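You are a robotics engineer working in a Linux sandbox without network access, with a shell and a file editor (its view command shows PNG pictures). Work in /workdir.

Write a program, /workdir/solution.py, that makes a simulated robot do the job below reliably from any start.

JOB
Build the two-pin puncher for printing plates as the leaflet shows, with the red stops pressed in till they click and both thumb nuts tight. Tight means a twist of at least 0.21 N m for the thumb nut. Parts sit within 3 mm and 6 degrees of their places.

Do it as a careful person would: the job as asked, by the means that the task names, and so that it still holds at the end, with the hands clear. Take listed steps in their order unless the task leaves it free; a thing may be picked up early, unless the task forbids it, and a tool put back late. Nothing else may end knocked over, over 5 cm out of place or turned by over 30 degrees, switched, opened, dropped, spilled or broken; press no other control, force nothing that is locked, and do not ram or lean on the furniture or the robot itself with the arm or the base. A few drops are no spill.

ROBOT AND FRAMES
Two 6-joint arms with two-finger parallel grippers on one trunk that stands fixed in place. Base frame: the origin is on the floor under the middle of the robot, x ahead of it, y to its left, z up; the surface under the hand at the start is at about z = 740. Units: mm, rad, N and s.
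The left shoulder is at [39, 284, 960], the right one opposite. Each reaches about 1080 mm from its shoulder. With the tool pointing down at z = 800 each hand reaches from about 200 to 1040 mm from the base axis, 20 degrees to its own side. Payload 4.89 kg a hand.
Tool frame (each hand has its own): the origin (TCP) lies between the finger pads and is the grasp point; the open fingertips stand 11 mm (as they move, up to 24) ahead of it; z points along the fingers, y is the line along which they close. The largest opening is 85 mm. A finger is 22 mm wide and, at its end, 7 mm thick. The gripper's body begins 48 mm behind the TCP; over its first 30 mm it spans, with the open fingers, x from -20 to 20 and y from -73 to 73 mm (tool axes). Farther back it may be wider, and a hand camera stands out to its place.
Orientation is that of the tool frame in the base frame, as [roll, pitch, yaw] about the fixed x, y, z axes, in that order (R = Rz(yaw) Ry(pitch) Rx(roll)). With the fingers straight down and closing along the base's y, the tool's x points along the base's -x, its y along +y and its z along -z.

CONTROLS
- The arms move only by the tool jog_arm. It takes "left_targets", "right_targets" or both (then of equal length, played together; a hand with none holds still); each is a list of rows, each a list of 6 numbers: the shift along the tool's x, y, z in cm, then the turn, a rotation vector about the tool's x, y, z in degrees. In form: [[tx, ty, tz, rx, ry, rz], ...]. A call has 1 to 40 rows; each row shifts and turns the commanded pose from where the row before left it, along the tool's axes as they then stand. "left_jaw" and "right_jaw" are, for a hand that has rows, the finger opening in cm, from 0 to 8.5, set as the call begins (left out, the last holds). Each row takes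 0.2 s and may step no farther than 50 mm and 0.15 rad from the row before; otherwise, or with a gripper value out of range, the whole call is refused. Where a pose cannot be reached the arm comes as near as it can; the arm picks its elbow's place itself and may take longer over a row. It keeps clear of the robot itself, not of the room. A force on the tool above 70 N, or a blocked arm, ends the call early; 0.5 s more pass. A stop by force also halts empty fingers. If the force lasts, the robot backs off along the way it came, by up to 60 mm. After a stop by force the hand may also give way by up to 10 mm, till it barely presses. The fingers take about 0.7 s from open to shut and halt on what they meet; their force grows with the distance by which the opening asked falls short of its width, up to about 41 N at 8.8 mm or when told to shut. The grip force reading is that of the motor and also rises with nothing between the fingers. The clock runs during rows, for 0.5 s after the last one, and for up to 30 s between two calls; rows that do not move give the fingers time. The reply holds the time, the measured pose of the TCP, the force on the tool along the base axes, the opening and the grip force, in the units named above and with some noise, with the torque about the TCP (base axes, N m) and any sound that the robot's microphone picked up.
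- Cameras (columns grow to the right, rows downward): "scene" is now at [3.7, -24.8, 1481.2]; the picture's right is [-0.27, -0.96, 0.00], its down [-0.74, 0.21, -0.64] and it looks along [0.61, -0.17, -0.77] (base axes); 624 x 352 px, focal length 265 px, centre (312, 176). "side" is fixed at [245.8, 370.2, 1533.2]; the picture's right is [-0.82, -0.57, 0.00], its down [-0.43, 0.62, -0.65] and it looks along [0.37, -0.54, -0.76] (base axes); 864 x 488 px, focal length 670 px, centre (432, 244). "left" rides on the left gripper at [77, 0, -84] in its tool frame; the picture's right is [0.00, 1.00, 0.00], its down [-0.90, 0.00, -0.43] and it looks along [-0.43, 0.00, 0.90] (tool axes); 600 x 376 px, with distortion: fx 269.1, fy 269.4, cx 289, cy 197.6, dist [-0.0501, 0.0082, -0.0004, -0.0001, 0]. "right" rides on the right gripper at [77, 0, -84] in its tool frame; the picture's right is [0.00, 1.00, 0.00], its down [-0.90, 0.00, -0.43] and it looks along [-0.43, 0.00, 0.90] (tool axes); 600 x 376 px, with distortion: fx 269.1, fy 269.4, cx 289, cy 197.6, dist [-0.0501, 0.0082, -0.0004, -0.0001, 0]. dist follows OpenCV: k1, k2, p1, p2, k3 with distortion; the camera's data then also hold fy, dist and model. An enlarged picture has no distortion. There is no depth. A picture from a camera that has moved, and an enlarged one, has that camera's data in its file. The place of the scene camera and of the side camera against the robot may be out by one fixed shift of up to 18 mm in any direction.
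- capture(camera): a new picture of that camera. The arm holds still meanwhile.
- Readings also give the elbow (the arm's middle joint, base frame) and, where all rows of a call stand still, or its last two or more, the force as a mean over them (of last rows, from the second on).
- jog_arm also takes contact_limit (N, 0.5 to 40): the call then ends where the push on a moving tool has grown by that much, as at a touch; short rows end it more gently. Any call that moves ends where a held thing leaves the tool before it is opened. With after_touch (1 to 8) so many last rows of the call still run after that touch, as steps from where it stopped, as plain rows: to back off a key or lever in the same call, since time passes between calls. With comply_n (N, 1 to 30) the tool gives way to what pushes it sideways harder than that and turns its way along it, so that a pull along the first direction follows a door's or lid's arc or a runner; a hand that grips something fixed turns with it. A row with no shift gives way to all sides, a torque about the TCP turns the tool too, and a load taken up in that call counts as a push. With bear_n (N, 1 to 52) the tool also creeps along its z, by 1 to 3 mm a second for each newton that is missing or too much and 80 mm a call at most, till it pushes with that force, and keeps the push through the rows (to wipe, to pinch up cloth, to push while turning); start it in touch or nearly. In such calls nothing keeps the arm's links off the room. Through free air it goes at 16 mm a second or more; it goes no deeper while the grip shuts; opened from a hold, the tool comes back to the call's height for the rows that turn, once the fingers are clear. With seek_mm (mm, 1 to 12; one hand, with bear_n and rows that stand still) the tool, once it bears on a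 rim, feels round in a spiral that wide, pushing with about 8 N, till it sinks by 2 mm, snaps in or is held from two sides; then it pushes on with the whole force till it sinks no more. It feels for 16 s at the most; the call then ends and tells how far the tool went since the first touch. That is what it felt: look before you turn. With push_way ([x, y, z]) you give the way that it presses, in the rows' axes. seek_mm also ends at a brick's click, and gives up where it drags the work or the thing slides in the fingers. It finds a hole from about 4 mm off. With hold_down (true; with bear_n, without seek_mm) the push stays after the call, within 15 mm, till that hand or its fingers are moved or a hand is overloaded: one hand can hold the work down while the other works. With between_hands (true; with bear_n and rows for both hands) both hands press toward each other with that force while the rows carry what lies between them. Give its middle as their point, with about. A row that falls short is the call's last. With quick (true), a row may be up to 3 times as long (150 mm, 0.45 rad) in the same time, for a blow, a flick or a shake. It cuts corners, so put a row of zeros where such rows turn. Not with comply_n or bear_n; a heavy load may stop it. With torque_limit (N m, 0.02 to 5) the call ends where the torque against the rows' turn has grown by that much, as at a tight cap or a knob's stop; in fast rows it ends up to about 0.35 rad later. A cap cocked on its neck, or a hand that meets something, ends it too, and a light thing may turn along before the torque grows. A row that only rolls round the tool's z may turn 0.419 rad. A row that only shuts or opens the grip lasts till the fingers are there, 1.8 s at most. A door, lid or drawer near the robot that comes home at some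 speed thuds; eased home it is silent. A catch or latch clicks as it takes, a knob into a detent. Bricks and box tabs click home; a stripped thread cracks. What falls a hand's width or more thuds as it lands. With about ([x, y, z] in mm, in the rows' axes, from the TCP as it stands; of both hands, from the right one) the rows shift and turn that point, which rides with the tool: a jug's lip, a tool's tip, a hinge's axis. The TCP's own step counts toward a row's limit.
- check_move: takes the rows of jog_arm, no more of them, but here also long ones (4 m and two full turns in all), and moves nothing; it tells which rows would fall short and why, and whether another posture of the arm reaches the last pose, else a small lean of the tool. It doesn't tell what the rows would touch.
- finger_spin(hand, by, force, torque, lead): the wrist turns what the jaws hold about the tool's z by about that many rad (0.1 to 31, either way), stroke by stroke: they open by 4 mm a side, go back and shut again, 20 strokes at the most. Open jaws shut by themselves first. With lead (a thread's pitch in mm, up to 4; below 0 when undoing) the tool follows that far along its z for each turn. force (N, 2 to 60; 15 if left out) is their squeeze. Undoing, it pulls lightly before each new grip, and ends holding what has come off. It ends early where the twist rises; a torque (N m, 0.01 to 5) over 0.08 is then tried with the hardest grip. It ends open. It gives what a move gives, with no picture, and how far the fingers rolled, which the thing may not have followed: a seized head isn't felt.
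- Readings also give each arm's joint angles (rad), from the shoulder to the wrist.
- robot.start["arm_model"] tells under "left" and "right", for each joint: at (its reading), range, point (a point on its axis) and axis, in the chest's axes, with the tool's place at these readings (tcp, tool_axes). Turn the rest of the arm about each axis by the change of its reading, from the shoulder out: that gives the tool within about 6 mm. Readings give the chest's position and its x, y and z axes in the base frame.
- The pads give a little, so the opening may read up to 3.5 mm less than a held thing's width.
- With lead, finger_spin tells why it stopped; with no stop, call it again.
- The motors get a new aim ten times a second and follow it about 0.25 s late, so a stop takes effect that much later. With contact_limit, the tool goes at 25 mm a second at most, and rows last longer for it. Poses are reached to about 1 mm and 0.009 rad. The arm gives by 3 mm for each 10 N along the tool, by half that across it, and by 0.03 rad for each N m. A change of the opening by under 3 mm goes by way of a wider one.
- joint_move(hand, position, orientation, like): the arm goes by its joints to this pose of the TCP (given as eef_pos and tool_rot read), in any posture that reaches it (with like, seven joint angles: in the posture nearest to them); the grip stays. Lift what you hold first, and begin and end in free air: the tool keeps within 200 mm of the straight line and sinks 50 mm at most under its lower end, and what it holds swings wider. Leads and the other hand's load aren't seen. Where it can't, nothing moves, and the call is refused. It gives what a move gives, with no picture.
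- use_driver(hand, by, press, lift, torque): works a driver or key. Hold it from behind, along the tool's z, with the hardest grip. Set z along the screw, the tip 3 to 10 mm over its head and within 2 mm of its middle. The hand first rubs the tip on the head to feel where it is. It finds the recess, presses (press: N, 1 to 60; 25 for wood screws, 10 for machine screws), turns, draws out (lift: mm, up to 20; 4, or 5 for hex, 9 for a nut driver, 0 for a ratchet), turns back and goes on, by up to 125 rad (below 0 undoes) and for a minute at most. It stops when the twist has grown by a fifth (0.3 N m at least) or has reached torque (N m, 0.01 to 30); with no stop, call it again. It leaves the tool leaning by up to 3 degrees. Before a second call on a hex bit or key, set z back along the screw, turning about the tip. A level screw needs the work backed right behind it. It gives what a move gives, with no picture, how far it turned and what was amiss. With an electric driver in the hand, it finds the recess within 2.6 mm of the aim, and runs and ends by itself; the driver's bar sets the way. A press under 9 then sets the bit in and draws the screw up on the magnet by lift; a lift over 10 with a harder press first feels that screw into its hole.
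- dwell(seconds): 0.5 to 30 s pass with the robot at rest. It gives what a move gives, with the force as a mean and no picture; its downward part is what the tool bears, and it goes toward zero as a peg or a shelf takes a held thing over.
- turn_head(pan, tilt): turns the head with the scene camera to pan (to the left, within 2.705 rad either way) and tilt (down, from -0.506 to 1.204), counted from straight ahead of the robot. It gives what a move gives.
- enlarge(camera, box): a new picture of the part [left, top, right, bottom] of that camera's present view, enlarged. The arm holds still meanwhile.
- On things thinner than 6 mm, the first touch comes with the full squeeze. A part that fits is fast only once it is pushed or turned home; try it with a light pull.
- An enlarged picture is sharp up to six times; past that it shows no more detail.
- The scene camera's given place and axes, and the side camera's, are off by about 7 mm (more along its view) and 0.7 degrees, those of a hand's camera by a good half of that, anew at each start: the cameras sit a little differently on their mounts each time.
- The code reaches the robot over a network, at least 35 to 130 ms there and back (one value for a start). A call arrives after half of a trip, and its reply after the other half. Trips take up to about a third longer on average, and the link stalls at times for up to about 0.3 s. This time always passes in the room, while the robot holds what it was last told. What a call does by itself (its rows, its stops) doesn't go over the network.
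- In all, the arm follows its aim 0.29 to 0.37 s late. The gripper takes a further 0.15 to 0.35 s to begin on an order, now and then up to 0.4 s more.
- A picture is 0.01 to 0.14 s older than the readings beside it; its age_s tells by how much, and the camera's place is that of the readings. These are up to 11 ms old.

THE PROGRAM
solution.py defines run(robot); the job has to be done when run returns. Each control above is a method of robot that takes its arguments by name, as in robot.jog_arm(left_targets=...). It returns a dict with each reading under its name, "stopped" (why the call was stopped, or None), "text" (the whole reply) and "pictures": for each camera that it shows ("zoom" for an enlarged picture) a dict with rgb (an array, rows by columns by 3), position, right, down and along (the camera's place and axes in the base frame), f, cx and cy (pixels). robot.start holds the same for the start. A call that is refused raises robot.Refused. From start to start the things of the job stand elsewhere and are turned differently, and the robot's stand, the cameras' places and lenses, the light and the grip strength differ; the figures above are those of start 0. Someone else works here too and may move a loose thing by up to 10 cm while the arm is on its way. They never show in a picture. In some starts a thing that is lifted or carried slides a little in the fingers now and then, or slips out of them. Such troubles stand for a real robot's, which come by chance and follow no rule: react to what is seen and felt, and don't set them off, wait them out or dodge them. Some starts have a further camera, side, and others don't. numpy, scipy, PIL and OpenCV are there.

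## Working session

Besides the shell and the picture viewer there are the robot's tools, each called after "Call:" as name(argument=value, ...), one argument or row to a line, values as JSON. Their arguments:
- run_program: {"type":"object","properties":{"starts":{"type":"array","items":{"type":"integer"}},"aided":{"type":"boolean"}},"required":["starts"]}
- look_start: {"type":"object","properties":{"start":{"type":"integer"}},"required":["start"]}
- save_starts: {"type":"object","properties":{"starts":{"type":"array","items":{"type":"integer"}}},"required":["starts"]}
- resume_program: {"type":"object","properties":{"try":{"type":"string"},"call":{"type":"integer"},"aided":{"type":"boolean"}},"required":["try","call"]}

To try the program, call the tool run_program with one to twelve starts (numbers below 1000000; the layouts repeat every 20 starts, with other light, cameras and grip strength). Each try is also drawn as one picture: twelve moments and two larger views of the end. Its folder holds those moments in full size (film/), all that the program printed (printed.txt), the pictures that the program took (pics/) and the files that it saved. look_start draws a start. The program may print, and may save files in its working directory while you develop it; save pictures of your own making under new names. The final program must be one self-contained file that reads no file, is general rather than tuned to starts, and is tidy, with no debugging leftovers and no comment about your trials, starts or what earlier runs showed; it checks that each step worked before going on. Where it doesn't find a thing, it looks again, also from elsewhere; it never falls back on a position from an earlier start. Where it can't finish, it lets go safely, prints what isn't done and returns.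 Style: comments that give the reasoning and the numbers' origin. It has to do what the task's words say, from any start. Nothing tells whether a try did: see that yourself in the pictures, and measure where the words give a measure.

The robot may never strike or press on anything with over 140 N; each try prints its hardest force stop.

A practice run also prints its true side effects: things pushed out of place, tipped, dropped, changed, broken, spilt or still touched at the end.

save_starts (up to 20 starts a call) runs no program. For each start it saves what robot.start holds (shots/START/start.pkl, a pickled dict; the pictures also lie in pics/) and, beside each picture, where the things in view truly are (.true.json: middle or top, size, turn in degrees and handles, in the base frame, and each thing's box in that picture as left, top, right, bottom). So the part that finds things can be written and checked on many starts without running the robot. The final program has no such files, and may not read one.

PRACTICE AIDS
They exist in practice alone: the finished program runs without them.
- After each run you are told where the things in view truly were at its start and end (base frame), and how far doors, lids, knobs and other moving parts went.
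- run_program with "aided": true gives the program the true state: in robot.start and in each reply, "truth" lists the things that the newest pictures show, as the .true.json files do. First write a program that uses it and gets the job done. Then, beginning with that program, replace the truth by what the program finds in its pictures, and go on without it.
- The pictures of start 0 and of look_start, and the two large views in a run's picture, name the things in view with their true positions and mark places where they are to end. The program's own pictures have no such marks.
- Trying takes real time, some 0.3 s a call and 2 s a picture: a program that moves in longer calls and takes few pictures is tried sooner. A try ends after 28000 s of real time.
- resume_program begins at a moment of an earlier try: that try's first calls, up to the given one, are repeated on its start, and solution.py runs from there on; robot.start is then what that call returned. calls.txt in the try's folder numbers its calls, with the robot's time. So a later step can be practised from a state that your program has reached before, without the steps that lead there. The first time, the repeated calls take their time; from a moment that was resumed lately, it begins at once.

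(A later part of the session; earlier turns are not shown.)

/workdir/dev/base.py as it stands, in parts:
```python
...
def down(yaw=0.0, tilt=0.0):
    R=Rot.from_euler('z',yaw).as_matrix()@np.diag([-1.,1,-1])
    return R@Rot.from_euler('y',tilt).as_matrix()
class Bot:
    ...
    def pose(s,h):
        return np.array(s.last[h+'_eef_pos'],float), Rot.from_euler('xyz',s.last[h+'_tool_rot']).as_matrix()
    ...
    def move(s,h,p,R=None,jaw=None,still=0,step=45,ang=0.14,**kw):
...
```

```bash
cd /workdir; cat > dev/cal0.py <<'EOF'
import pickle, numpy as np, cv2, sys
from scipy.spatial.transform import Rotation as Rot
from scipy.optimize import least_squares
np.set_printoptions(precision=3, suppress=True, linewidth=200)
L=pickle.load(open('runs/005_start3/log.pkl','rb'))
def cam(pic,x):
    R=Rot.from_matrix(np.column_stack([pic['right'],pic['down'],pic['along']])).as_matrix()
    return R@Rot.from_rotvec(x[3:6]/1000).as_matrix(), pic['position']+R@x[:3]
def proj(pic,x,P):
    R,p=cam(pic,x); q=(P-p)@R; f=pic['f']*(1+x[6]/1000); fy=pic.get('fy',pic['f'])*(1+x[6]/1000+x[7]/1000)
    return np.c_[pic['cx']+f*q[:,0]/q[:,2]-.5,pic['cy']+fy*q[:,1]/q[:,2]-.5]
def circ(c,r,n=40):
    a=np.arange(n)*2*np.pi/n
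    return np.c_[c[0]+r*np.cos(a),c[1]+r*np.sin(a),np.full(n,c[2])],np.c_[-np.sin(a),np.cos(a),0*a]
def seg(a,b,n=40):
    a=np.array(a,float);b=np.array(b,float);t=np.linspace(.04,.96,n)[:,None]
    return a+t*(b-a),np.tile((b-a)/np.linalg.norm(b-a),(n,1))
def model(d):
    hx,hy,px,py,pr,sx,sy,sr,tx,ty,tz,tr=d
    e=[seg((-hx,-hy,0),(hx,-hy,0),60),seg((-hx,hy,0),(hx,hy,0),60),seg((-hx,-hy,0),(-hx,hy,0)),seg((hx,-hy,0),(hx,hy,0))]
    for k in(1,-1): e+=[circ((k*px,py,0),pr),circ((k*sx,sy,0),sr,20),circ((k*tx,ty,tz),tr,16)]
    return np.vstack([a for a,b in e]),np.vstack([b for a,b in e]),np.concatenate([np.full(len(a),i) for i,(a,b) in enumerate(e)])
def place(b,P): return Rot.from_rotvec([b[4]/1000,b[5]/1000,b[3]]).apply(P)+b[:3]
def edges(img,uv,n,rng):
    s=np.arange(-rng-1,rng+1.01,.5); t=np.c_[-n[:,1],n[:,0]]
    prof=0
    for k in(-1,0,1):
        m=(uv[:,None]+s[None,:,None]*n[:,None]+k*t[:,None]).astype(np.float32)
        prof=prof+cv2.remap(img,m[...,0],m[...,1],cv2.INTER_LINEAR,borderMode=cv2.BORDER_REPLICATE)/3
    g=np.linalg.norm(prof[:,2:]-prof[:,:-2],axis=2); s=s[1:-1]
    pk=(g[:,1:-1]>g[:,:-2])&(g[:,1:-1]>=g[:,2:])
    sc=np.minimum(g[:,1:-1],10)*pk*np.exp(-.5*(s[1:-1]/rng*1.5)**2); i=sc.argmax(1)+1; r=np.arange(len(uv))
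    a,b,c=g[r,i-1],g[r,i],g[r,i+1]
    return s[i]+.5*.5*(a-c)/np.minimum(a-2*b+c,-1e-6), b*(sc.max(1)>0)
V=[l for l in L if l['tag']=='punch base']
print({k:v for k,v in V[0]['pic'].items() if k!='rgb'})
for v in V: v['img']=cv2.GaussianBlur(v['pic']['rgb'].astype(np.float32),(0,0),.8)
d0=np.array([125,50,50,-12,11.2,20,16,4,95,16,41,2.7])
def unpack(x): return dict(left=x[0:8],right=x[8:16]),x[16:22],x[22:]
x=np.r_[np.zeros(16),620,-40,760,-np.pi/2,0,0,d0]
for it,rng in enumerate([25,20,14,10,6,4,3,2,2,1.5,1.5]):
    C,b,d=unpack(x); P,T,ids=model(d); obs=[]
    for v in V:
        uv=proj(v['pic'],C[v['hand']],place(b,P)); t=proj(v['pic'],C[v['hand']],place(b,P+.1*T))-uv; t/=np.linalg.norm(t,axis=1)[:,None]
        n=np.c_[-t[:,1],t[:,0]]; o,g=edges(v['img'],uv,n,rng)
        ok=(g>2)&(uv>3).all(1)&(uv<[596,372]).all(1)
        if rng>3: ok&=~np.isin(ids,[6,9])
        obs.append((ok,uv+o[:,None]*n,n))
    free=list(range(0,6))+list(range(8,14))+[16,17,19]
    if rng<=4: free+=[18]+list(range(24,30))
    if rng<=2: free+=[20,21,6,7,14,15,22,23,30,31,32,33]
    def res(y,split=False):
        z=x.copy(); z[free]=y; C,b,d=unpack(z); W=place(b,model(d)[0])
        r=[((proj(v['pic'],C[v['hand']],W)-m)*n).sum(1)[ok] for v,(ok,m,n) in zip(V,obs)]
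        return r if split else np.concatenate(r)
    r=least_squares(res,x[free],loss='cauchy',f_scale=max(rng/6,.3),x_scale='jac',max_nfev=20); x[free]=r.x
    print(rng,np.median(abs(r.fun)),len(r.fun))
    if rng==3 or it==10: C,b,d=unpack(x); print(C,b,d,sep='\n')
print([round(float(np.median(abs(q))),2) for q in res(r.x,True)])
pickle.dump(C,open('dev/cal3.pkl','wb'))
v=V[3]; im=cv2.resize(v['pic']['rgb'][...,::-1],None,fx=2,fy=2,interpolation=cv2.INTER_CUBIC)
for u in proj(v['pic'],C[v['hand']],place(b,model(d)[0])): im[int(np.clip(u[1]*2+1,0,751)),int(np.clip(u[0]*2+1,0,1199))]=(0,0,255)
cv2.imwrite('pics/a.png',im)
EOF
python3 dev/cal0.py
```

```text
{'position': array([ 575.7,  -41.5, 1058.7]), 'right': array([-0.   ,  1.   ,  0.002]), 'down': array([ 0.989, -0.   ,  0.146]), 'along': array([ 0.146,  0.002, -0.989]), 'f': 526.8, 'cx': 299.8, 'cy': 187.2, 'age_s': 0.042}
25 0.7989646362688543 4463
20 0.6699291589747289 4531
14 0.6411234428014281 4532
10 0.6075160154079859 4532
6 0.48134281580696725 4490
4 0.3855763429846229 4358
3 0.36368871783272383 4878
{'left': array([ 1.567,  2.069, -0.38 ,  0.499, -7.704,  4.57 ,  0.   ,  0.   ]), 'right': array([ -3.094,   1.826, -10.468,   2.855,  -1.169,  -1.908,   0.   ,   0.   ])}
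[620.571 -39.944 760.75   -1.573   0.      0.   ]
[125.     50.     49.862 -12.055  11.036  21.678  13.649   3.543  95.     16.     41.      2.7  ]
2 0.24859194867551024 4673
2 0.2370719453339235 4562
1.5 0.21683073680701626 4364
1.5 0.21780369855270745 4353
{'left': array([ 1.212,  2.318,  0.388,  0.955, -6.072,  8.813, -3.488,  1.262]), 'right': array([-3.565,  2.218, -8.638,  3.98 ,  0.465,  2.615, -6.575, -1.219])}
[620.674 -39.813 760.8    -1.577   0.943   2.511]
[125.046  50.045  49.963 -11.952  11.181  22.032  13.439   3.603  94.79   16.904  41.377   2.934]
[0.31, 0.27, 0.23, 0.18, 0.61, 0.85, 0.4, 0.11, 0.32, 0.15, 0.13, 0.16, 0.23, 0.21, 0.13, 0.25]
```

View /workdir/pics/a.png

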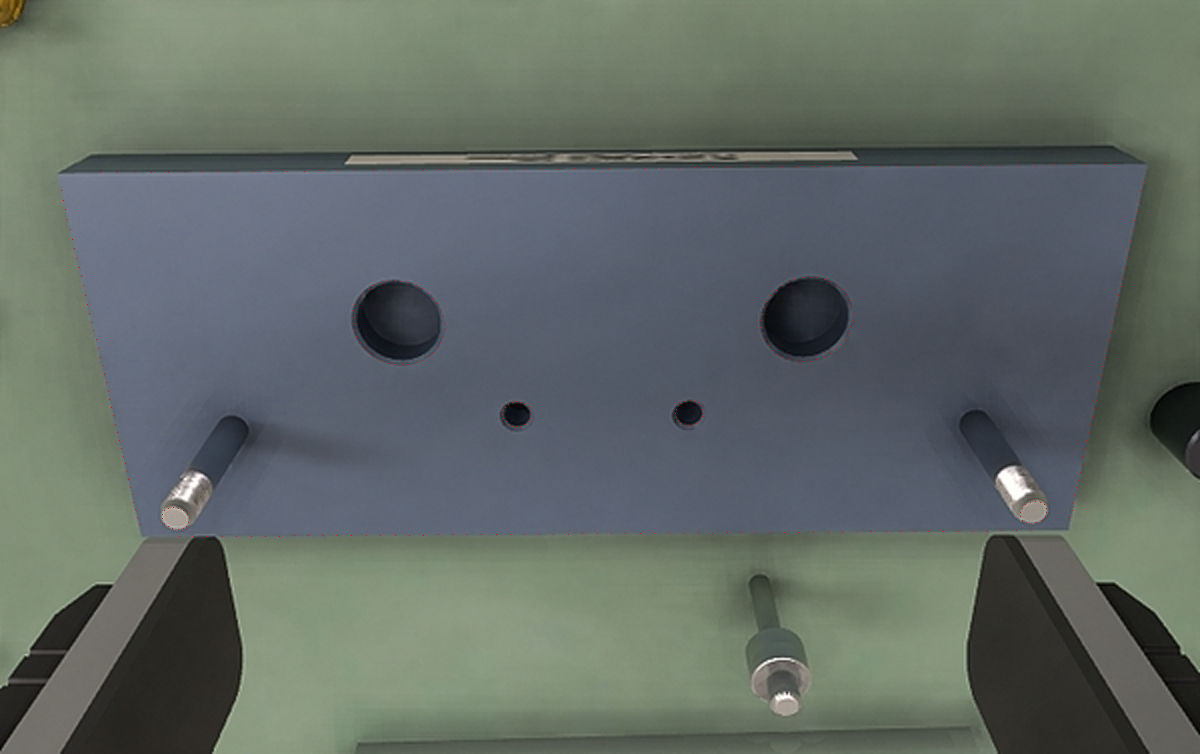

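```bash
cd /workdir; cat >> dev/cal0.py <<'EOF'
def perview():
  C,b,d=unpack(x); P,T,ids=model(d)
  for v in V:
    bb=b.copy()
    for rng in (4,3,2,1.5):
        uv=proj(v['pic'],C[v['hand']],place(bb,P)); t=proj(v['pic'],C[v['hand']],place(bb,P+.1*T))-uv; t/=np.linalg.norm(t,axis=1)[:,None]
        n=np.c_[-t[:,1],t[:,0]]; o,g=edges(v['img'],uv,n,rng); m=uv+o[:,None]*n
        ok=(g>2)&(uv>3).all(1)&(uv<[596,372]).all(1)
        r=least_squares(lambda y:((proj(v['pic'],C[v['hand']],place(np.r_[y,b[4:]],P))-m)*n).sum(1)[ok],bb[:4],loss='cauchy',f_scale=.3); bb[:4]=r.x
    e=bb-b; e[3]*=1000
    R,p=cam(v['pic'],np.zeros(8)); tp,tR=v['pose']
    print(v['hand'],e[:4],'res %.2f'%np.median(abs(r.fun)),'age',v['pic']['age_s'],'cam in tool',tR.T@(p-tp),Rot.from_matrix(tR.T@R).as_rotvec())
perview()
EOF
python3 dev/cal0.py | tail -16
```

```text
left [-0.212  0.055 -0.174  0.153] res 0.12 age 0.042 cam in tool [ 77.7    -0.685 -86.082] [-0.349 -0.348  1.544]
left [-0.078 -1.581 -0.258 -0.322] res 0.10 age 0.024 cam in tool [ 76.508  -0.655 -86.554] [-0.349 -0.348  1.543]
left [ 0.022 -1.728  0.167  0.337] res 0.13 age 0.02 cam in tool [ 75.935  -0.691 -86.372] [-0.349 -0.348  1.544]
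left [-0.034 -0.057  0.125  0.102] res 0.14 age 0.035 cam in tool [ 77.356  -0.767 -86.272] [-0.35  -0.349  1.543]
left [-1.556  0.226  0.064  0.881] res 0.11 age 0.017 cam in tool [ 77.6     0.445 -86.299] [-0.349 -0.351  1.544]
left [-1.599  0.174 -0.408 -0.023] res 0.10 age 0.036 cam in tool [ 77.93    0.173 -85.906] [-0.349 -0.349  1.543]
left [-0.207  0.545  0.522  0.33 ] res 0.11 age 0.029 cam in tool [ 76.959  -0.689 -86.417] [-0.349 -0.349  1.542]
left [-0.047  0.039 -0.122 -0.059] res 0.07 age 0.046 cam in tool [ 77.774  -0.701 -86.074] [-0.35  -0.349  1.543]
right [ 0.214  0.087  0.077 -0.498] res 0.14 age 0.018 cam in tool [ 76.089   0.285 -84.588] [-0.349 -0.348  1.544]
right [-0.051 -0.111  0.117 -0.275] res 0.10 age 0.034 cam in tool [ 77.039   0.385 -84.615] [-0.348 -0.348  1.543]
right [ 0.056 -0.025 -0.196  0.032] res 0.10 age 0.029 cam in tool [ 76.965   0.676 -84.254] [-0.349 -0.35   1.543]
right [-0.074 -0.057 -0.015  0.068] res 0.12 age 0.045 cam in tool [ 76.648   0.025 -84.331] [-0.349 -0.349  1.543]
right [-0.043  0.099 -0.307 -0.084] res 0.16 age 0.037 cam in tool [ 76.222  -0.196 -84.372] [-0.348 -0.349  1.543]
right [ 0.113 -0.114 -0.127 -0.925] res 0.15 age 0.046 cam in tool [ 76.606  -0.243 -84.537] [-0.347 -0.35   1.543]
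right [-0.048 -0.003 -0.028  0.499] res 0.10 age 0.029 cam in tool [ 76.081   0.167 -84.1  ] [-0.348 -0.35   1.543]
right [ 0.104 -0.055  0.502  0.383] res 0.10 age 0.022 cam in tool [ 76.886   0.244 -84.425] [-0.35  -0.35   1.542]
```

```bash
cd /workdir; cat > dev/e3.py <<'EOF'
def run(robot):
    b=Bot(robot); h='right'
    def show(tag):
        q,Q=b.pose(h); p,R=b.cmd[h]
        print(tag,'t',b.last['t'],'err',q-p,np.degrees(Rot.from_matrix(Q@R.T).as_rotvec()),b.last[h+'_contact_force'],b.last.get(h+'_mean force'))
    b.move(h,[450,-330,900],down(0.3)); show('m')
    for i in range(8): b.last=robot.dwell(seconds=0.5); show('dwell')
    r=robot.capture(camera=h); print(r.keys(), r['text'])
    for i in range(3): b.last=robot.jog_arm(right_targets=[[0]*6]); show('zero')
    for i in range(5): b.move(h,b.cmd[h][0]+[0,0,-10],still=2)
    for i in range(3): b.move(h,b.cmd[h][0]+[0.5,0,0],still=2)
    for jaw in (0,16,30,56,85):
        b.move(h,[450,-330,790],jaw=jaw,still=5)
        r=b.move(h,[450,-330,740],step=2,contact_limit=3)
        b.last=robot.dwell(seconds=0.5); show('touch %d'%jaw); print('Z',b.pose(h)[0],b.last[h+'_grip_width'])
        b.cmd[h]=b.pose(h)
    b.move(h,[450,-330,850],jaw=85,still=5)
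    print(robot.check_move(right_targets=[[-60,0,0,0,0,0]]))
EOF
cat dev/base.py dev/e3.py > solution.py
```

```text
(no output)
```

Call:
run_program(
  starts=[3],
)

```text
start 3: the program ran to its end; ended at 59 s after 38 calls; force stops 0; side effects: none; picture: runs/006_start3/film.png
truly, at the start (base frame, mm): punch base middle [620.0, -40.0, 770.0], turned -90.0 degrees; guide plate middle [789.0, -10.0, 746.0], turned 92.0 degrees; punch die middle [669.0, 226.0, 750.0], turned 173.0 degrees; spacer middle [600.0, 203.0, 747.0], turned 41.0 degrees; die spring middle [506.0, -56.0, 752.0], turned 179.0 degrees; punch pin middle [415.0, 177.0, 766.0], turned 162.0 degrees; punch die middle [645.0, 121.0, 750.0], turned -12.0 degrees; spacer middle [682.0, 267.0, 747.0], turned 151.0 degrees; die spring middle [532.0, -182.0, 752.0], turned 96.0 degrees; punch pin middle [701.0, 6.0, 766.0], turned 136.0 degrees; press bar middle [806.0, -315.0, 760.0], turned 81.0 degrees; back stop middle [770.0, 259.0, 780.0], turned 96.0 degrees; thumb nut middle [724.0, -249.0, 747.0], turned -157.0 degrees; back stop middle [774.0, 219.0, 780.0], turned 96.0 degrees; thumb nut middle [608.0, -224.0, 747.0], turned 144.0 degrees; red roller middle [680.0, 360.0, 767.0], turned 0.0 degrees
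truly, at the end (base frame, mm): punch base middle [620.0, -40.0, 770.0], turned -90.0 degrees; guide plate middle [789.0, -10.0, 746.0], turned 92.0 degrees; punch die middle [669.0, 226.0, 750.0], turned 173.0 degrees; spacer middle [600.0, 203.0, 747.0], turned 41.0 degrees; die spring middle [506.0, -56.0, 752.0], turned 179.0 degrees; punch pin middle [415.0, 177.0, 766.0], turned 162.0 degrees; punch die middle [645.0, 121.0, 750.0], turned -12.0 degrees; spacer middle [682.0, 267.0, 747.0], turned 151.0 degrees; die spring middle [532.0, -182.0, 752.0], turned 96.0 degrees; punch pin middle [701.0, 6.0, 766.0], turned 136.0 degrees; press bar middle [806.0, -315.0, 760.0], turned 81.0 degrees; back stop middle [770.0, 259.0, 780.0], turned 96.0 degrees; thumb nut middle [724.0, -249.0, 747.0], turned -157.0 degrees; back stop middle [774.0, 219.0, 780.0], turned 96.0 degrees; thumb nut middle [608.0, -224.0, 747.0], turned 144.0 degrees; brown box lid flap middle [470.0, -549.0, 741.0], turned to 0.0 degrees (shut 90.0, open 0.0)
truly, parts that move: brown box lid flap turns from 90 (shut) to 0 (open) degrees: 0 at the start, 0 to 0 on the way, 0 at the end
 0.0, 2.445, 2.751, 1.569, -0.417]
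right_elbow: [188.0, -428.9, 1364.7]
right joints allow a turn about the tool's z of: [3.316, -2.618]
chest position: [-0.0, 0.2, 960.1]
chest axes: [[1.0, 0.0, 0.0], [0.0, 1.0, 0.0], [0.0, 0.0, 1.0]]
head pan, tilt: [0.038, 0.885]
stopped in row 17 (right hand): the force on the tool changed by as much as was asked; the commanded pose now lies on the row's line, as far along as the tool got
touch 56 t 49.4 err [0. 0. 0.] [ 0.11  0.03 -0.  ] [0.4, -0.2, 0.7] [0.05, -0.23, 0.43]
Z [ 449.5 -329.4  759.8] 56.2
move right [ 450. -330.  790.] err [-0.9  0.8 -0.8] [0.   0.   0.11] F [-0.2, -0.1, 0.0] w 84.9 0.1 stop None []
move right [ 450. -330.  740.] err [ 0.4 -0.1 11. ] [-0.11 -0.03  0.  ] F [0.2, -0.3, -0.2] w 84.9 0.1 stop stopped in row 21 (right hand): the force on the tool changed by as much as was asked; the commanded pose now lies on the row's line, as far along as the tool got []
t: 56.0
left_eef_pos: [648.5, 271.6, 1046.9]
left_tool_rot: [-3.142, 0.0, 3.142]
left_contact_force: [0.2, 0.0, -0.4]
left_moment: [-0.02, 0.03, -0.01]
left_grip_width: 85.1
left_finger_force: 0.1
left_joint angles: [0.024, 0.258, 0.0, 1.524, 1.782, 1.571, 0.024]
left_elbow: [170.5, 406.2, 1371.8]
right_eef_pos: [450.4, -330.1, 751.0]
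right_tool_rot: [3.14, -0.001, -2.84]
right_contact_force: [0.2, -0.3, -0.2]
right_moment: [0.03, -0.01, -0.01]
right_grip_width: 84.9
right_finger_force: 0.1
right_joint angles: [-0.115, 0.339, 0.0, 2.447, 2.784, 1.571, -0.419]
right_elbow: [200.3, -428.0, 1362.2]
right joints allow a turn about the tool's z of: [3.316, -2.618]
chest position: [-0.0, 0.2, 960.1]
chest axes: [[1.0, 0.0, 0.0], [0.0, 1.0, 0.0], [0.0, 0.0, 1.0]]
head pan, tilt: [0.038, 0.885]
stopped in row 21 (right hand): the force on the tool changed by as much as was asked; the commanded pose now lies on the row's line, as far along as the tool got
touch 85 t 57.1 err [0. 0. 0.] [0. 0. 0.] [0.6, 0.5, 0.6] [-0.26, -0.22, 0.45]
Z [ 450.4 -330.1  751. ] 84.9
move right [ 450. -330.  850.] err [-1.1  1.9 -0.1] [0.11 0.03 0.11] F [-0.5, -0.6, 0.2] w 84.9 0.0 stop None []
{'stopped': None, 'text': 'right hand would fall short: row 1 (row 1: joint 3 at its end (1 is at the shoulder); short by 82.0 mm and 0.0 rad; no clear posture reaches the last pose from here)', 'right hand would fall short': 'row 1 (row 1: joint 3 at its end (1 is at the shoulder); short by 82.0 mm and 0.0 rad; no clear posture reaches the last pose from here)', 'pictures': {}}
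```

```bash
cd /workdir; grep -v -E "^(left|right_j|right_e|right_t|right_g|right_f|right_m|right_c|chest|head|t:)" runs/006_start3/printed.txt | cut -c1-420 | head -70
```

```text
move right [ 450. -330.  900.] err [-1.5  0.  -0.8] [0.18 0.12 0.09] F [0.0, -0.3, 0.0] w 85.3 0.1 stop None []
m t 1.9 err [-1.5  0.  -0.8] [0.18 0.12 0.09] [0.0, -0.3, 0.0] None
dwell t 2.9 err [-1.1  0.  -0.6] [0.18 0.12 0.09] [0.2, -0.1, -0.1] [-0.12, -0.02, 0.18]
dwell t 4.0 err [-1.1  0.  -0.5] [0.18 0.12 0.09] [-0.1, -0.1, 0.3] [0.07, 0.03, -0.09]
dwell t 5.0 err [-1.1  0.  -0.5] [0.18 0.12 0.09] [0.0, 0.0, -0.4] [-0.02, -0.06, 0.08]
dwell t 6.1 err [-1.1  0.  -0.5] [0.18 0.12 0.09] [-0.4, 0.1, -0.5] [0.07, 0.34, -0.04]
dwell t 7.1 err [-1.1  0.  -0.5] [0.18 0.12 0.09] [0.2, -0.1, -0.1] [-0.12, 0.14, 0.09]
dwell t 8.2 err [-1.1  0.  -0.5] [0.18 0.12 0.09] [0.1, -0.8, -0.4] [0.18, 0.19, 0.2]
dwell t 9.2 err [-1.1  0.  -0.5] [0.18 0.12 0.09] [-0.3, -0.2, -0.4] [-0.09, 0.13, -0.03]
dwell t 10.3 err [-1.1  0.  -0.5] [0.18 0.12 0.09] [-0.7, -0.8, 0.3] [-0.05, -0.06, 0.41]
dict_keys(['stopped', 'text', 'taken', 'pictures']) taken
zero t 11.2 err [-1.1  0.  -0.5] [0.18 0.12 0.09] [0.4, 0.4, 0.1] [-0.05, -0.21, 0.12]
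zero t 12.0 err [-1.1  0.  -0.5] [0.18 0.12 0.09] [0.2, -0.5, -0.5] [0.1, 0.0, 0.48]
zero t 12.8 err [-1.1  0.  -0.5] [0.18 0.12 0.09] [-1.0, 0.4, -0.4] [0.03, -0.22, 0.12]
move right [ 450. -330.  890.] err [-0.7  0.  -0.4] [0.18 0.12 0.21] F [0.3, 0.2, 0.3] w 85.3 0.1 stop None []
move right [ 450. -330.  880.] err [-0.9  0.1  0.1] [0.18 0.12 0.09] F [-0.2, -0.7, 0.4] w 85.3 0.1 stop None []
move right [ 450. -330.  870.] err [-0.8 -0.7 -0.8] [0.18 0.12 0.09] F [0.5, -1.2, -0.5] w 85.3 0.2 stop None []
move right [ 450. -330.  860.] err [-0.8 -0.9  0.4] [0.18 0.12 0.09] F [-0.7, -0.8, 0.4] w 85.3 0.1 stop None []
move right [ 450. -330.  850.] err [-0.7 -0.8 -0.5] [0.18 0.12 0.09] F [0.0, -0.4, -0.6] w 85.3 0.1 stop None []
move right [ 450.5 -330.   850. ] err [-0.5 -0.7 -0.3] [0.18 0.12 0.21] F [-0.9, 0.1, -0.4] w 85.3 0.0 stop None []
move right [ 451. -330.  850.] err [-1.  -0.7 -0.3] [0.18 0.12 0.09] F [0.8, -0.6, -0.6] w 85.3 0.0 stop None []
move right [ 451.5 -330.   850. ] err [-0.3 -0.5 -0.2] [0.18 0.12 0.09] F [0.0, 1.7, 0.3] w 85.3 0.1 stop None []
move right [ 450. -330.  790.] err [-1.3  1.6  0.6] [0.18 0.12 0.09] F [-0.5, 0.1, -0.4] w 0.0 33.9 stop None []
move right [ 450. -330.  740.] err [-0.2  0.  23.8] [0.18 0.12 0.09] F [-0.2, -0.1, 0.4] w 0.0 34.1 stop stopped in row 16 (right hand): the force on the tool changed by as much as was asked; the commanded pose now lies on the row's line, as far along as the tool got []
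right joints allow a turn about the tool's z of: [3.316, -2.618]
stopped in row 16 (right hand): the force on the tool changed by as much as was asked; the commanded pose now lies on the row's line, as far along as the tool got
touch 0 t 29.5 err [0. 0. 0.] [0. 0. 0.] [-0.4, 0.1, 0.8] [0.08, 0.26, 0.28]
Z [ 449.8 -330.   763.8] 0.0
move right [ 450. -330.  790.] err [ 0.6  1.  -1. ] [0. 0. 0.] F [0.1, 0.2, 0.0] w 16.1 0.0 stop None []
move right [ 450. -330.  740.] err [ 0.3  0.7 24.1] [0. 0. 0.] F [0.2, -0.6, 1.4] w 16.1 0.1 stop stopped in row 15 (right hand): the force on the tool changed by as much as was asked; the commanded pose now lies on the row's line, as far along as the tool got []
right joints allow a turn about the tool's z of: [3.316, -2.618]
stopped in row 15 (right hand): the force on the tool changed by as much as was asked; the commanded pose now lies on the row's line, as far along as the tool got
touch 16 t 36.0 err [0. 0. 0.] [0. 0. 0.] [-0.4, 0.1, 0.4] [-0.33, -0.09, 0.07]
Z [ 450.3 -329.3  764.1] 16.1
move right [ 450. -330.  790.] err [ 0.   0.7 -0.6] [0. 0. 0.] F [0.3, 0.0, -1.3] w 30.2 0.0 stop None []
move right [ 450. -330.  740.] err [ 0.5 -1.2 23.6] [0. 0. 0.] F [-1.2, 0.4, 0.5] w 30.2 0.0 stop stopped in row 15 (right hand): the force on the tool changed by as much as was asked; the commanded pose now lies on the row's line, as far along as the tool got []
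right joints allow a turn about the tool's z of: [3.316, -2.618]
stopped in row 15 (right hand): the force on the tool changed by as much as was asked; the commanded pose now lies on the row's line, as far along as the tool got
touch 30 t 42.5 err [0. 0. 0.] [0. 0. 0.] [-0.4, -0.4, 0.7] [-0.03, 0.08, 0.24]
Z [ 450.5 -331.2  763.6] 30.2
move right [ 450. -330.  790.] err [-0.3 -0.5  0.5] [0. 0. 0.] F [0.3, 0.2, -0.3] w 56.2 0.2 stop None []
move right [ 450. -330.  740.] err [-0.5  0.6 19.8] [-0.11 -0.03  0.  ] F [1.1, 1.3, -0.4] w 56.2 0.9 stop stopped in row 17 (right hand): the force on the tool changed by as much as was asked; the commanded pose now lies on the row's line, as far along as the tool got []
right joints allow a turn about the tool's z of: [3.316, -2.618]
stopped in row 17 (right hand): the force on the tool changed by as much as was asked; the commanded pose now lies on the row's line, as far along as the tool got
touch 56 t 49.4 err [0. 0. 0.] [ 0.11  0.03 -0.  ] [0.4, -0.2, 0.7] [0.05, -0.23, 0.43]
Z [ 449.5 -329.4  759.8] 56.2
move right [ 450. -330.  790.] err [-0.9  0.8 -0.8] [0.   0.   0.11] F [-0.2, -0.1, 0.0] w 84.9 0.1 stop None []
move right [ 450. -330.  740.] err [ 0.4 -0.1 11. ] [-0.11 -0.03  0.  ] F [0.2, -0.3, -0.2] w 84.9 0.1 stop stopped in row 21 (right hand): the force on the tool changed by as much as was asked; the commanded pose now lies on the row's line, as far along as the tool got []
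right joints allow a turn about the tool's z of: [3.316, -2.618]
stopped in row 21 (right hand): the force on the tool changed by as much as was asked; the commanded pose now lies on the row's line, as far along as the tool got
touch 85 t 57.1 err [0. 0. 0.] [0. 0. 0.] [0.6, 0.5, 0.6] [-0.26, -0.22, 0.45]
Z [ 450.4 -330.1  751. ] 84.9
move right [ 450. -330.  850.] err [-1.1  1.9 -0.1] [0.11 0.03 0.11] F [-0.5, -0.6, 0.2] w 84.9 0.0 stop None []
{'stopped': None, 'text': 'right hand would fall short: row 1 (row 1: joint 3 at its end (1 is at the shoulder); short by 82.0 mm and 0.0 rad; no clear posture reaches the last pose from here)', 'right hand would fall short': 'row 1 (row 1: joint 3 at its end (1 is at the shoulder); short by 82.0 mm and 0.0 rad; no clear posture reaches the last pose from here)', 'pictures': {}}
```

```bash
cd /workdir; python3 - <<'EOF'
s=open('dev/cal0.py').read()
s=s.replace("V=[l for l in L","""a_=np.radians(25.5)
CR=np.array([[0,1,0],[-np.cos(a_),0,-np.sin(a_)],[-np.sin(a_),0,np.cos(a_)]]).T
for l in L:
    p,R=l['pose']; Rg=Rot.from_matrix(np.column_stack([l['pic'][k] for k in('right','down','along')])).as_matrix()
    l['d']=(l['pic']['position']-(p+R@[77,0,-84]),Rot.from_matrix(Rg@(R@CR).T).as_rotvec()*1000)
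    if MODE>=1: l['pic']['position']=p+R@[77,0,-84]
    if MODE>=2: l['pic']['right'],l['pic']['down'],l['pic']['along']=(R@CR).T
V=[l for l in L""").replace("L=pickle","MODE=int(sys.argv[1]);L=pickle")
s=s.replace(",'age',v['pic']['age_s'],'cam in tool',tR.T@(p-tp),Rot.from_matrix(tR.T@R).as_rotvec())",",*v['d'])").replace("d0=np.array([125,50,50,-12,11.2,20,16,4,95,16,41,2.7])","d0=np.array([125,50,50,-12,11.2,22,13.5,3.6,95,16.5,41,2.9])")
open('dev/cal0.py','w').write(s)
EOF
python3 dev/cal0.py 1 | tail -20;  python3 dev/cal0.py 2 | tail -20 | cut -c1-200
```

```text
{'left': array([ 1.141,  2.14 , -1.876,  0.61 , -8.735,  5.63 , -6.539,  1.559]), 'right': array([ -3.008,   1.088,  -8.59 ,   0.261,  -1.103,  -0.885, -10.439,  -0.241])}
[620.23  -39.952 759.963  -1.574   1.74   -0.928]
[125.762  50.276  50.243 -12.003  11.253  22.06   13.658   3.776  95.399  17.134  41.336   2.958]
[0.2, 0.26, 0.15, 0.14, 0.24, 0.26, 0.25, 0.08, 0.37, 0.1, 0.15, 0.27, 0.17, 0.29, 0.12, 0.33]
left [-0.026 -0.046 -0.091  0.62 ] res 0.14 [-0.057 -0.688  2.194] [ 0.481  0.537 -1.027]
left [-0.152  0.03  -0.079 -0.348] res 0.07 [-0.435 -1.316  2.297] [ 0.808 -0.201 -0.145]
left [ 0.014  0.145  0.07  -0.682] res 0.12 [-0.501 -1.173  2.369] [ 0.811 -0.654 -1.077]
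left [ 0.004 -0.036  0.072  0.057] res 0.13 [-0.352 -0.774  2.27 ] [ 0.444 -0.561 -0.265]
left [ 0.1    0.024  0.11  -0.203] res 0.11 [-0.538 -0.516  2.3  ] [ 0.615 -0.907 -1.966]
left [-0.124  0.149 -0.009 -0.014] res 0.09 [-0.23  -0.295  2.094] [-0.012  0.172 -0.972]
left [-0.069  0.268  0.016 -0.371] res 0.10 [-0.056 -0.807  2.38 ] [ 0.319 -0.051  0.154]
left [ 0.022  0.066 -0.087  0.471] res 0.07 [-0.178 -0.71   2.204] [-0.036 -0.601 -0.527]
right [-0.314  0.034 -0.013  0.255] res 0.16 [1.043 0.286 0.294] [ 0.885  0.933 -1.78 ]
right [ 0.06  -0.013 -0.18   0.171] res 0.07 [ 0.406 -0.076  0.597] [ 1.39  -0.024  0.098]
right [-0.069 -0.094  0.033 -0.044] res 0.11 [0.672 0.082 0.254] [-0.278  0.464 -0.6  ]
right [ 0.127  0.151 -0.066  0.509] res 0.13 [0.351 0.025 0.332] [ 0.192 -0.297 -0.146]
right [-0.043 -0.311  0.04  -0.362] res 0.11 [0.326 0.734 0.369] [-0.897 -0.766 -0.545]
right [ 0.125 -0.332 -0.099 -0.435] res 0.09 [0.331 0.485 0.397] [-0.844 -1.682  0.036]
right [-0.053 -0.108  0.089 -0.234] res 0.09 [0.695 0.567 0.281] [-0.971 -0.154 -0.955]
right [ 0.289 -0.052  0.282  0.962] res 0.12 [0.367 0.076 0.336] [-0.254 -0.953  0.658]
{'left': array([ 0.56 ,  2.072, -1.751,  0.595, -6.915,  1.705, -5.206,  1.201]), 'right': array([-3.663,  0.835, -9.781, -0.289,  0.474, -5.051, -4.736,  0.695])}
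[620.043 -40.044 760.084  -1.57    1.46   -1.971]
[125.436  50.173  50.138 -11.974  11.215  22.055  14.01    4.05   95.293  17.194  41.075   2.944]
[0.23, 0.16, 0.12, 0.19, 0.25, 0.21, 0.12, 0.22, 0.31, 0.16, 0.17, 0.12, 0.13, 0.14, 0.11, 0.12]
left [ 0.211 -0.026  0.034  0.822] res 0.12 [-0.057 -0.688  2.194] [ 0.481  0.537 -1.027]
left [-0.082 -0.073 -0.072 -0.692] res 0.07 [-0.435 -1.316  2.297] [ 0.808 -0.201 -0.145]
left [0.02  0.047 0.069 0.029] res 0.10 [-0.501 -1.173  2.369] [ 0.811 -0.654 -1.077]
left [-0.064 -0.095  0.032 -0.133] res 0.12 [-0.352 -0.774  2.27 ] [ 0.444 -0.561 -0.265]
left [-0.136 -0.016 -0.029  1.314] res 0.10 [-0.538 -0.516  2.3  ] [ 0.615 -0.907 -1.966]
left [ 0.081  0.15  -0.05   0.276] res 0.10 [-0.23  -0.295  2.094] [-0.012  0.172 -0.972]
left [-0.027  0.119  0.016 -0.895] res 0.08 [-0.056 -0.807  2.38 ] [ 0.319 -0.051  0.154]
left [-0.054  0.286  0.063  0.277] res 0.06 [-0.178 -0.71   2.204] [-0.036 -0.601 -0.527]
right [ 0.018 -0.196  0.053  1.588] res 0.12 [1.043 0.286 0.294] [ 0.885  0.933 -1.78 ]
right [ 0.024 -0.262 -0.263 -0.29 ] res 0.07 [ 0.406 -0.076  0.597] [ 1.39  -0.024  0.098]
right [ 0.033  0.159 -0.149 -0.122] res 0.10 [0.672 0.082 0.254] [-0.278  0.464 -0.6  ]
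right [ 0.014 -0.013  0.009  0.233] res 0.10 [0.351 0.025 0.332] [ 0.192 -0.297 -0.146]
right [ 0.047 -0.113  0.097 -0.136] res 0.09 [0.326 0.734 0.369] [-0.897 -0.766 -0.545]
right [-0.047 -0.095 -0.111 -0.594] res 0.09 [0.331 0.485 0.397] [-0.844 -1.682  0.036]
right [-0.093  0.079  0.158  0.157] res 0.08 [0.695 0.567 0.281] [-0.971 -0.154 -0.955]
right [ 0.014  0.093  0.14  -0.635] res 0.07 [0.367 0.076 0.336] [-0.254 -0.953  0.658]
```

```bash
cd /workdir
cat > dev/e3.py <<'EOF'
def run(robot):
    b=Bot(robot); h='right'
    import io,contextlib
    def mv(*a,**k):
        with contextlib.redirect_stdout(io.StringIO()): b.move(*a,**k)
        q,Q=b.pose(h); p,R=b.cmd[h]
        return np.r_[q-p,np.degrees(Rot.from_matrix(Q@R.T).as_rotvec())]
    mv(h,[550,-330,950],down(0.3),still=3)
    for d,st in ((0.02,50),(0.1,50),(0.3,50),(1,50),(3,50),(10,50),(10,1)):
        E=np.array([mv(h,b.cmd[h][0]+[0,0,-d],still=2,step=st) for i in range(8)])
        print(d,st); print(E[:,:3].T); print('rot',E[:,3:].mean(0),E[:,3:].std(0))
        mv(h,[550,-330,950],still=3)
    for k in range(4):
        T=np.array([550,-330+10*k,900.]); mv(h,T,still=2); out=[]
        for i in range(6):
            e=b.pose(h)[0]-T; out.append(e); mv(h,b.cmd[h][0]-e,still=2)
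        print('servo'); print(np.array(out).T)
    for k in range(4):
        print(mv(h,b.cmd[h][0],Rot.from_rotvec([0.002,0,0]).as_matrix()@b.cmd[h][1],still=2))
EOF
cat dev/base.py dev/e3.py > solution.py
```

```text
(no output)
```

Call:
run_program(
  starts=[3],
)

```text
start 3: the program ran to its end; ended at 136 s after 96 calls; force stops 0; side effects: none; picture: runs/007_start3/film.png
truly, at the start (base frame, mm): punch base middle [620.0, -40.0, 770.0], turned -90.0 degrees; guide plate middle [789.0, -10.0, 746.0], turned 92.0 degrees; punch die middle [669.0, 226.0, 750.0], turned 173.0 degrees; spacer middle [600.0, 203.0, 747.0], turned 41.0 degrees; die spring middle [506.0, -56.0, 752.0], turned 179.0 degrees; punch pin middle [415.0, 177.0, 766.0], turned 162.0 degrees; punch die middle [645.0, 121.0, 750.0], turned -12.0 degrees; spacer middle [682.0, 267.0, 747.0], turned 151.0 degrees; die spring middle [532.0, -182.0, 752.0], turned 96.0 degrees; punch pin middle [701.0, 6.0, 766.0], turned 136.0 degrees; press bar middle [806.0, -315.0, 760.0], turned 81.0 degrees; back stop middle [770.0, 259.0, 780.0], turned 96.0 degrees; thumb nut middle [724.0, -249.0, 747.0], turned -157.0 degrees; back stop middle [774.0, 219.0, 780.0], turned 96.0 degrees; thumb nut middle [608.0, -224.0, 747.0], turned 144.0 degrees; red roller middle [680.0, 360.0, 767.0], turned 0.0 degrees
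truly, at the end (base frame, mm): punch base middle [620.0, -40.0, 770.0], turned -90.0 degrees; guide plate middle [789.0, -10.0, 746.0], turned 92.0 degrees; punch die middle [669.0, 226.0, 750.0], turned 173.0 degrees; spacer middle [600.0, 203.0, 747.0], turned 41.0 degrees; die spring middle [506.0, -56.0, 752.0], turned 179.0 degrees; punch pin middle [415.0, 177.0, 766.0], turned 162.0 degrees; punch die middle [645.0, 121.0, 750.0], turned -12.0 degrees; spacer middle [682.0, 267.0, 747.0], turned 151.0 degrees; die spring middle [532.0, -182.0, 752.0], turned 96.0 degrees; punch pin middle [701.0, 6.0, 766.0], turned 136.0 degrees; press bar middle [806.0, -315.0, 760.0], turned 81.0 degrees; back stop middle [770.0, 259.0, 780.0], turned 96.0 degrees; thumb nut middle [724.0, -249.0, 747.0], turned -157.0 degrees; back stop middle [774.0, 219.0, 780.0], turned 96.0 degrees; thumb nut middle [608.0, -224.0, 747.0], turned 144.0 degrees; red roller middle [680.0, 360.0, 767.0], turned 0.0 degrees
truly, parts that move: brown box lid flap turns from 90 (shut) to 0 (open) degrees: 0 at the start, 0 to 0 on the way, 0 at the end
0.02 50
[[-1.6  -1.6  -1.6  -1.6  -1.6  -1.6  -1.6  -1.6 ]
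 [-1.6  -1.6  -1.6  -1.6  -1.6  -1.6  -1.6  -1.6 ]
 [ 0.22  0.24  0.26  0.28  0.3   0.32  0.34  0.36]]
rot [-0.05 -0.14  0.03] [0. 0. 0.]
0.1 50
[[-0.6 -0.6 -0.5 -0.5  0.5  0.5  0.5  0.5]
 [-1.4 -0.4 -0.3 -0.4 -0.5 -0.5 -0.5 -0.5]
 [ 0.  -0.6  0.4  0.4 -0.5 -0.4 -0.3 -0.2]]
rot [-0.05 -0.14  0.03] [0. 0. 0.]
0.3 50
[[-0.7 -0.5 -0.5 -0.5 -0.4 -0.4 -0.6 -0.6]
 [-0.3 -0.2 -0.2 -0.2 -0.3 -0.3 -0.4 -0.4]
 [ 0.4 -0.2  0.1  0.4 -0.5 -0.2 -0.6 -0.2]]
rot [-0.05 -0.14  0.03] [0. 0. 0.]
1 50
[[-0.4 -0.6 -0.8 -0.8 -0.6 -0.7 -0.6  0.3]
 [-0.2 -0.5 -0.1 -0.1 -0.1 -0.2 -0.3 -0.3]
 [ 0.1  0.1  0.4  1.4  1.2  1.1  1.   1.1]]
rot [-0.05 -0.14  0.03] [0. 0. 0.]
3 50
[[ 0.2  0.3  0.2  0.3  0.5  0.4  0.2 -0.4]
 [-0.2 -0.4 -0.1 -0.2 -0.1 -0.1 -0.1  0. ]
 [ 0.7  0.8  0.5  0.3  0.4  0.4 -0.2 -0.4]]
rot [-0.05 -0.14  0.03] [0. 0. 0.]
10 50
[[-0.9 -0.5  0.2  0.4  0.4 -0.5 -0.2 -0.1]
 [ 0.  -0.1  0.   0.   0.1  0.1 -0.7 -0.8]
 [ 0.6  0.8  0.6  0.6  0.1 -0.3 -0.7  1.1]]
rot [-0.05 -0.14  0.03] [0. 0. 0.]
10 1
[[-0.4 -0.5 -0.5 -1.1  0.   0.3 -0.6 -0.1]
 [-0.3 -0.1 -0.1  0.9 -0.1 -0.1  0.3 -0.3]
 [ 0.6 -0.5  0.4  0.1  0.1 -0.4  0.4  0.2]]
rot [-0.05 -0.14  0.03] [0. 0. 0.]
servo
[[ 1.3 -0.3 -1.5  0.5 -0.6  0.7]
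 [-1.   0.2  0.2  0.2  0.   0.2]
 [-0.3  0.8 -0.3  0.6 -0.3 -0.3]]
servo
[[-0.4  0.6 -0.8  0.3  0.2  0.2]
 [-0.3  1.  -0.7 -0.5  0.5 -0.4]
 [-0.4 -0.4  0.7  0.4 -0.3 -0.4]]
servo
[[-0.4 -0.4  0.8 -0.2 -0.3 -0.2]
 [-0.2  0.4  0.7 -0.5  0.6 -0.7]
 [ 1.  -0.9 -0.2 -0.1  1.1 -0.1]]
servo
[[-0.4  0.8 -0.1 -0.1 -0.2 -0.3]
 [-0.5  0.5 -0.5 -0.5  0.4  0.5]
 [-0.1 -0.2 -0.1 -0.1  1.1  0.3]]
[-0.5   0.4  -0.   -0.17 -0.14  0.03]
[-0.5   0.3  -0.   -0.28 -0.14  0.03]
[-0.5   0.2   0.1   0.07 -0.05  0.03]
[-0.5   0.2  -0.   -0.05 -0.05  0.03]
```

```bash
cd /workdir; head -40 runs/007_start3/printed.txt
```

```text
0.02 50
[[-1.6  -1.6  -1.6  -1.6  -1.6  -1.6  -1.6  -1.6 ]
 [-1.6  -1.6  -1.6  -1.6  -1.6  -1.6  -1.6  -1.6 ]
 [ 0.22  0.24  0.26  0.28  0.3   0.32  0.34  0.36]]
rot [-0.05 -0.14  0.03] [0. 0. 0.]
0.1 50
[[-0.6 -0.6 -0.5 -0.5  0.5  0.5  0.5  0.5]
 [-1.4 -0.4 -0.3 -0.4 -0.5 -0.5 -0.5 -0.5]
 [ 0.  -0.6  0.4  0.4 -0.5 -0.4 -0.3 -0.2]]
rot [-0.05 -0.14  0.03] [0. 0. 0.]
0.3 50
[[-0.7 -0.5 -0.5 -0.5 -0.4 -0.4 -0.6 -0.6]
 [-0.3 -0.2 -0.2 -0.2 -0.3 -0.3 -0.4 -0.4]
 [ 0.4 -0.2  0.1  0.4 -0.5 -0.2 -0.6 -0.2]]
rot [-0.05 -0.14  0.03] [0. 0. 0.]
1 50
[[-0.4 -0.6 -0.8 -0.8 -0.6 -0.7 -0.6  0.3]
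 [-0.2 -0.5 -0.1 -0.1 -0.1 -0.2 -0.3 -0.3]
 [ 0.1  0.1  0.4  1.4  1.2  1.1  1.   1.1]]
rot [-0.05 -0.14  0.03] [0. 0. 0.]
3 50
[[ 0.2  0.3  0.2  0.3  0.5  0.4  0.2 -0.4]
 [-0.2 -0.4 -0.1 -0.2 -0.1 -0.1 -0.1  0. ]
 [ 0.7  0.8  0.5  0.3  0.4  0.4 -0.2 -0.4]]
rot [-0.05 -0.14  0.03] [0. 0. 0.]
10 50
[[-0.9 -0.5  0.2  0.4  0.4 -0.5 -0.2 -0.1]
 [ 0.  -0.1  0.   0.   0.1  0.1 -0.7 -0.8]
 [ 0.6  0.8  0.6  0.6  0.1 -0.3 -0.7  1.1]]
rot [-0.05 -0.14  0.03] [0. 0. 0.]
10 1
[[-0.4 -0.5 -0.5 -1.1  0.   0.3 -0.6 -0.1]
 [-0.3 -0.1 -0.1  0.9 -0.1 -0.1  0.3 -0.3]
 [ 0.6 -0.5  0.4  0.1  0.1 -0.4  0.4  0.2]]
rot [-0.05 -0.14  0.03] [0. 0. 0.]
servo
[[ 1.3 -0.3 -1.5  0.5 -0.6  0.7]
 [-1.   0.2  0.2  0.2  0.   0.2]
 [-0.3  0.8 -0.3  0.6 -0.3 -0.3]]
servo
```

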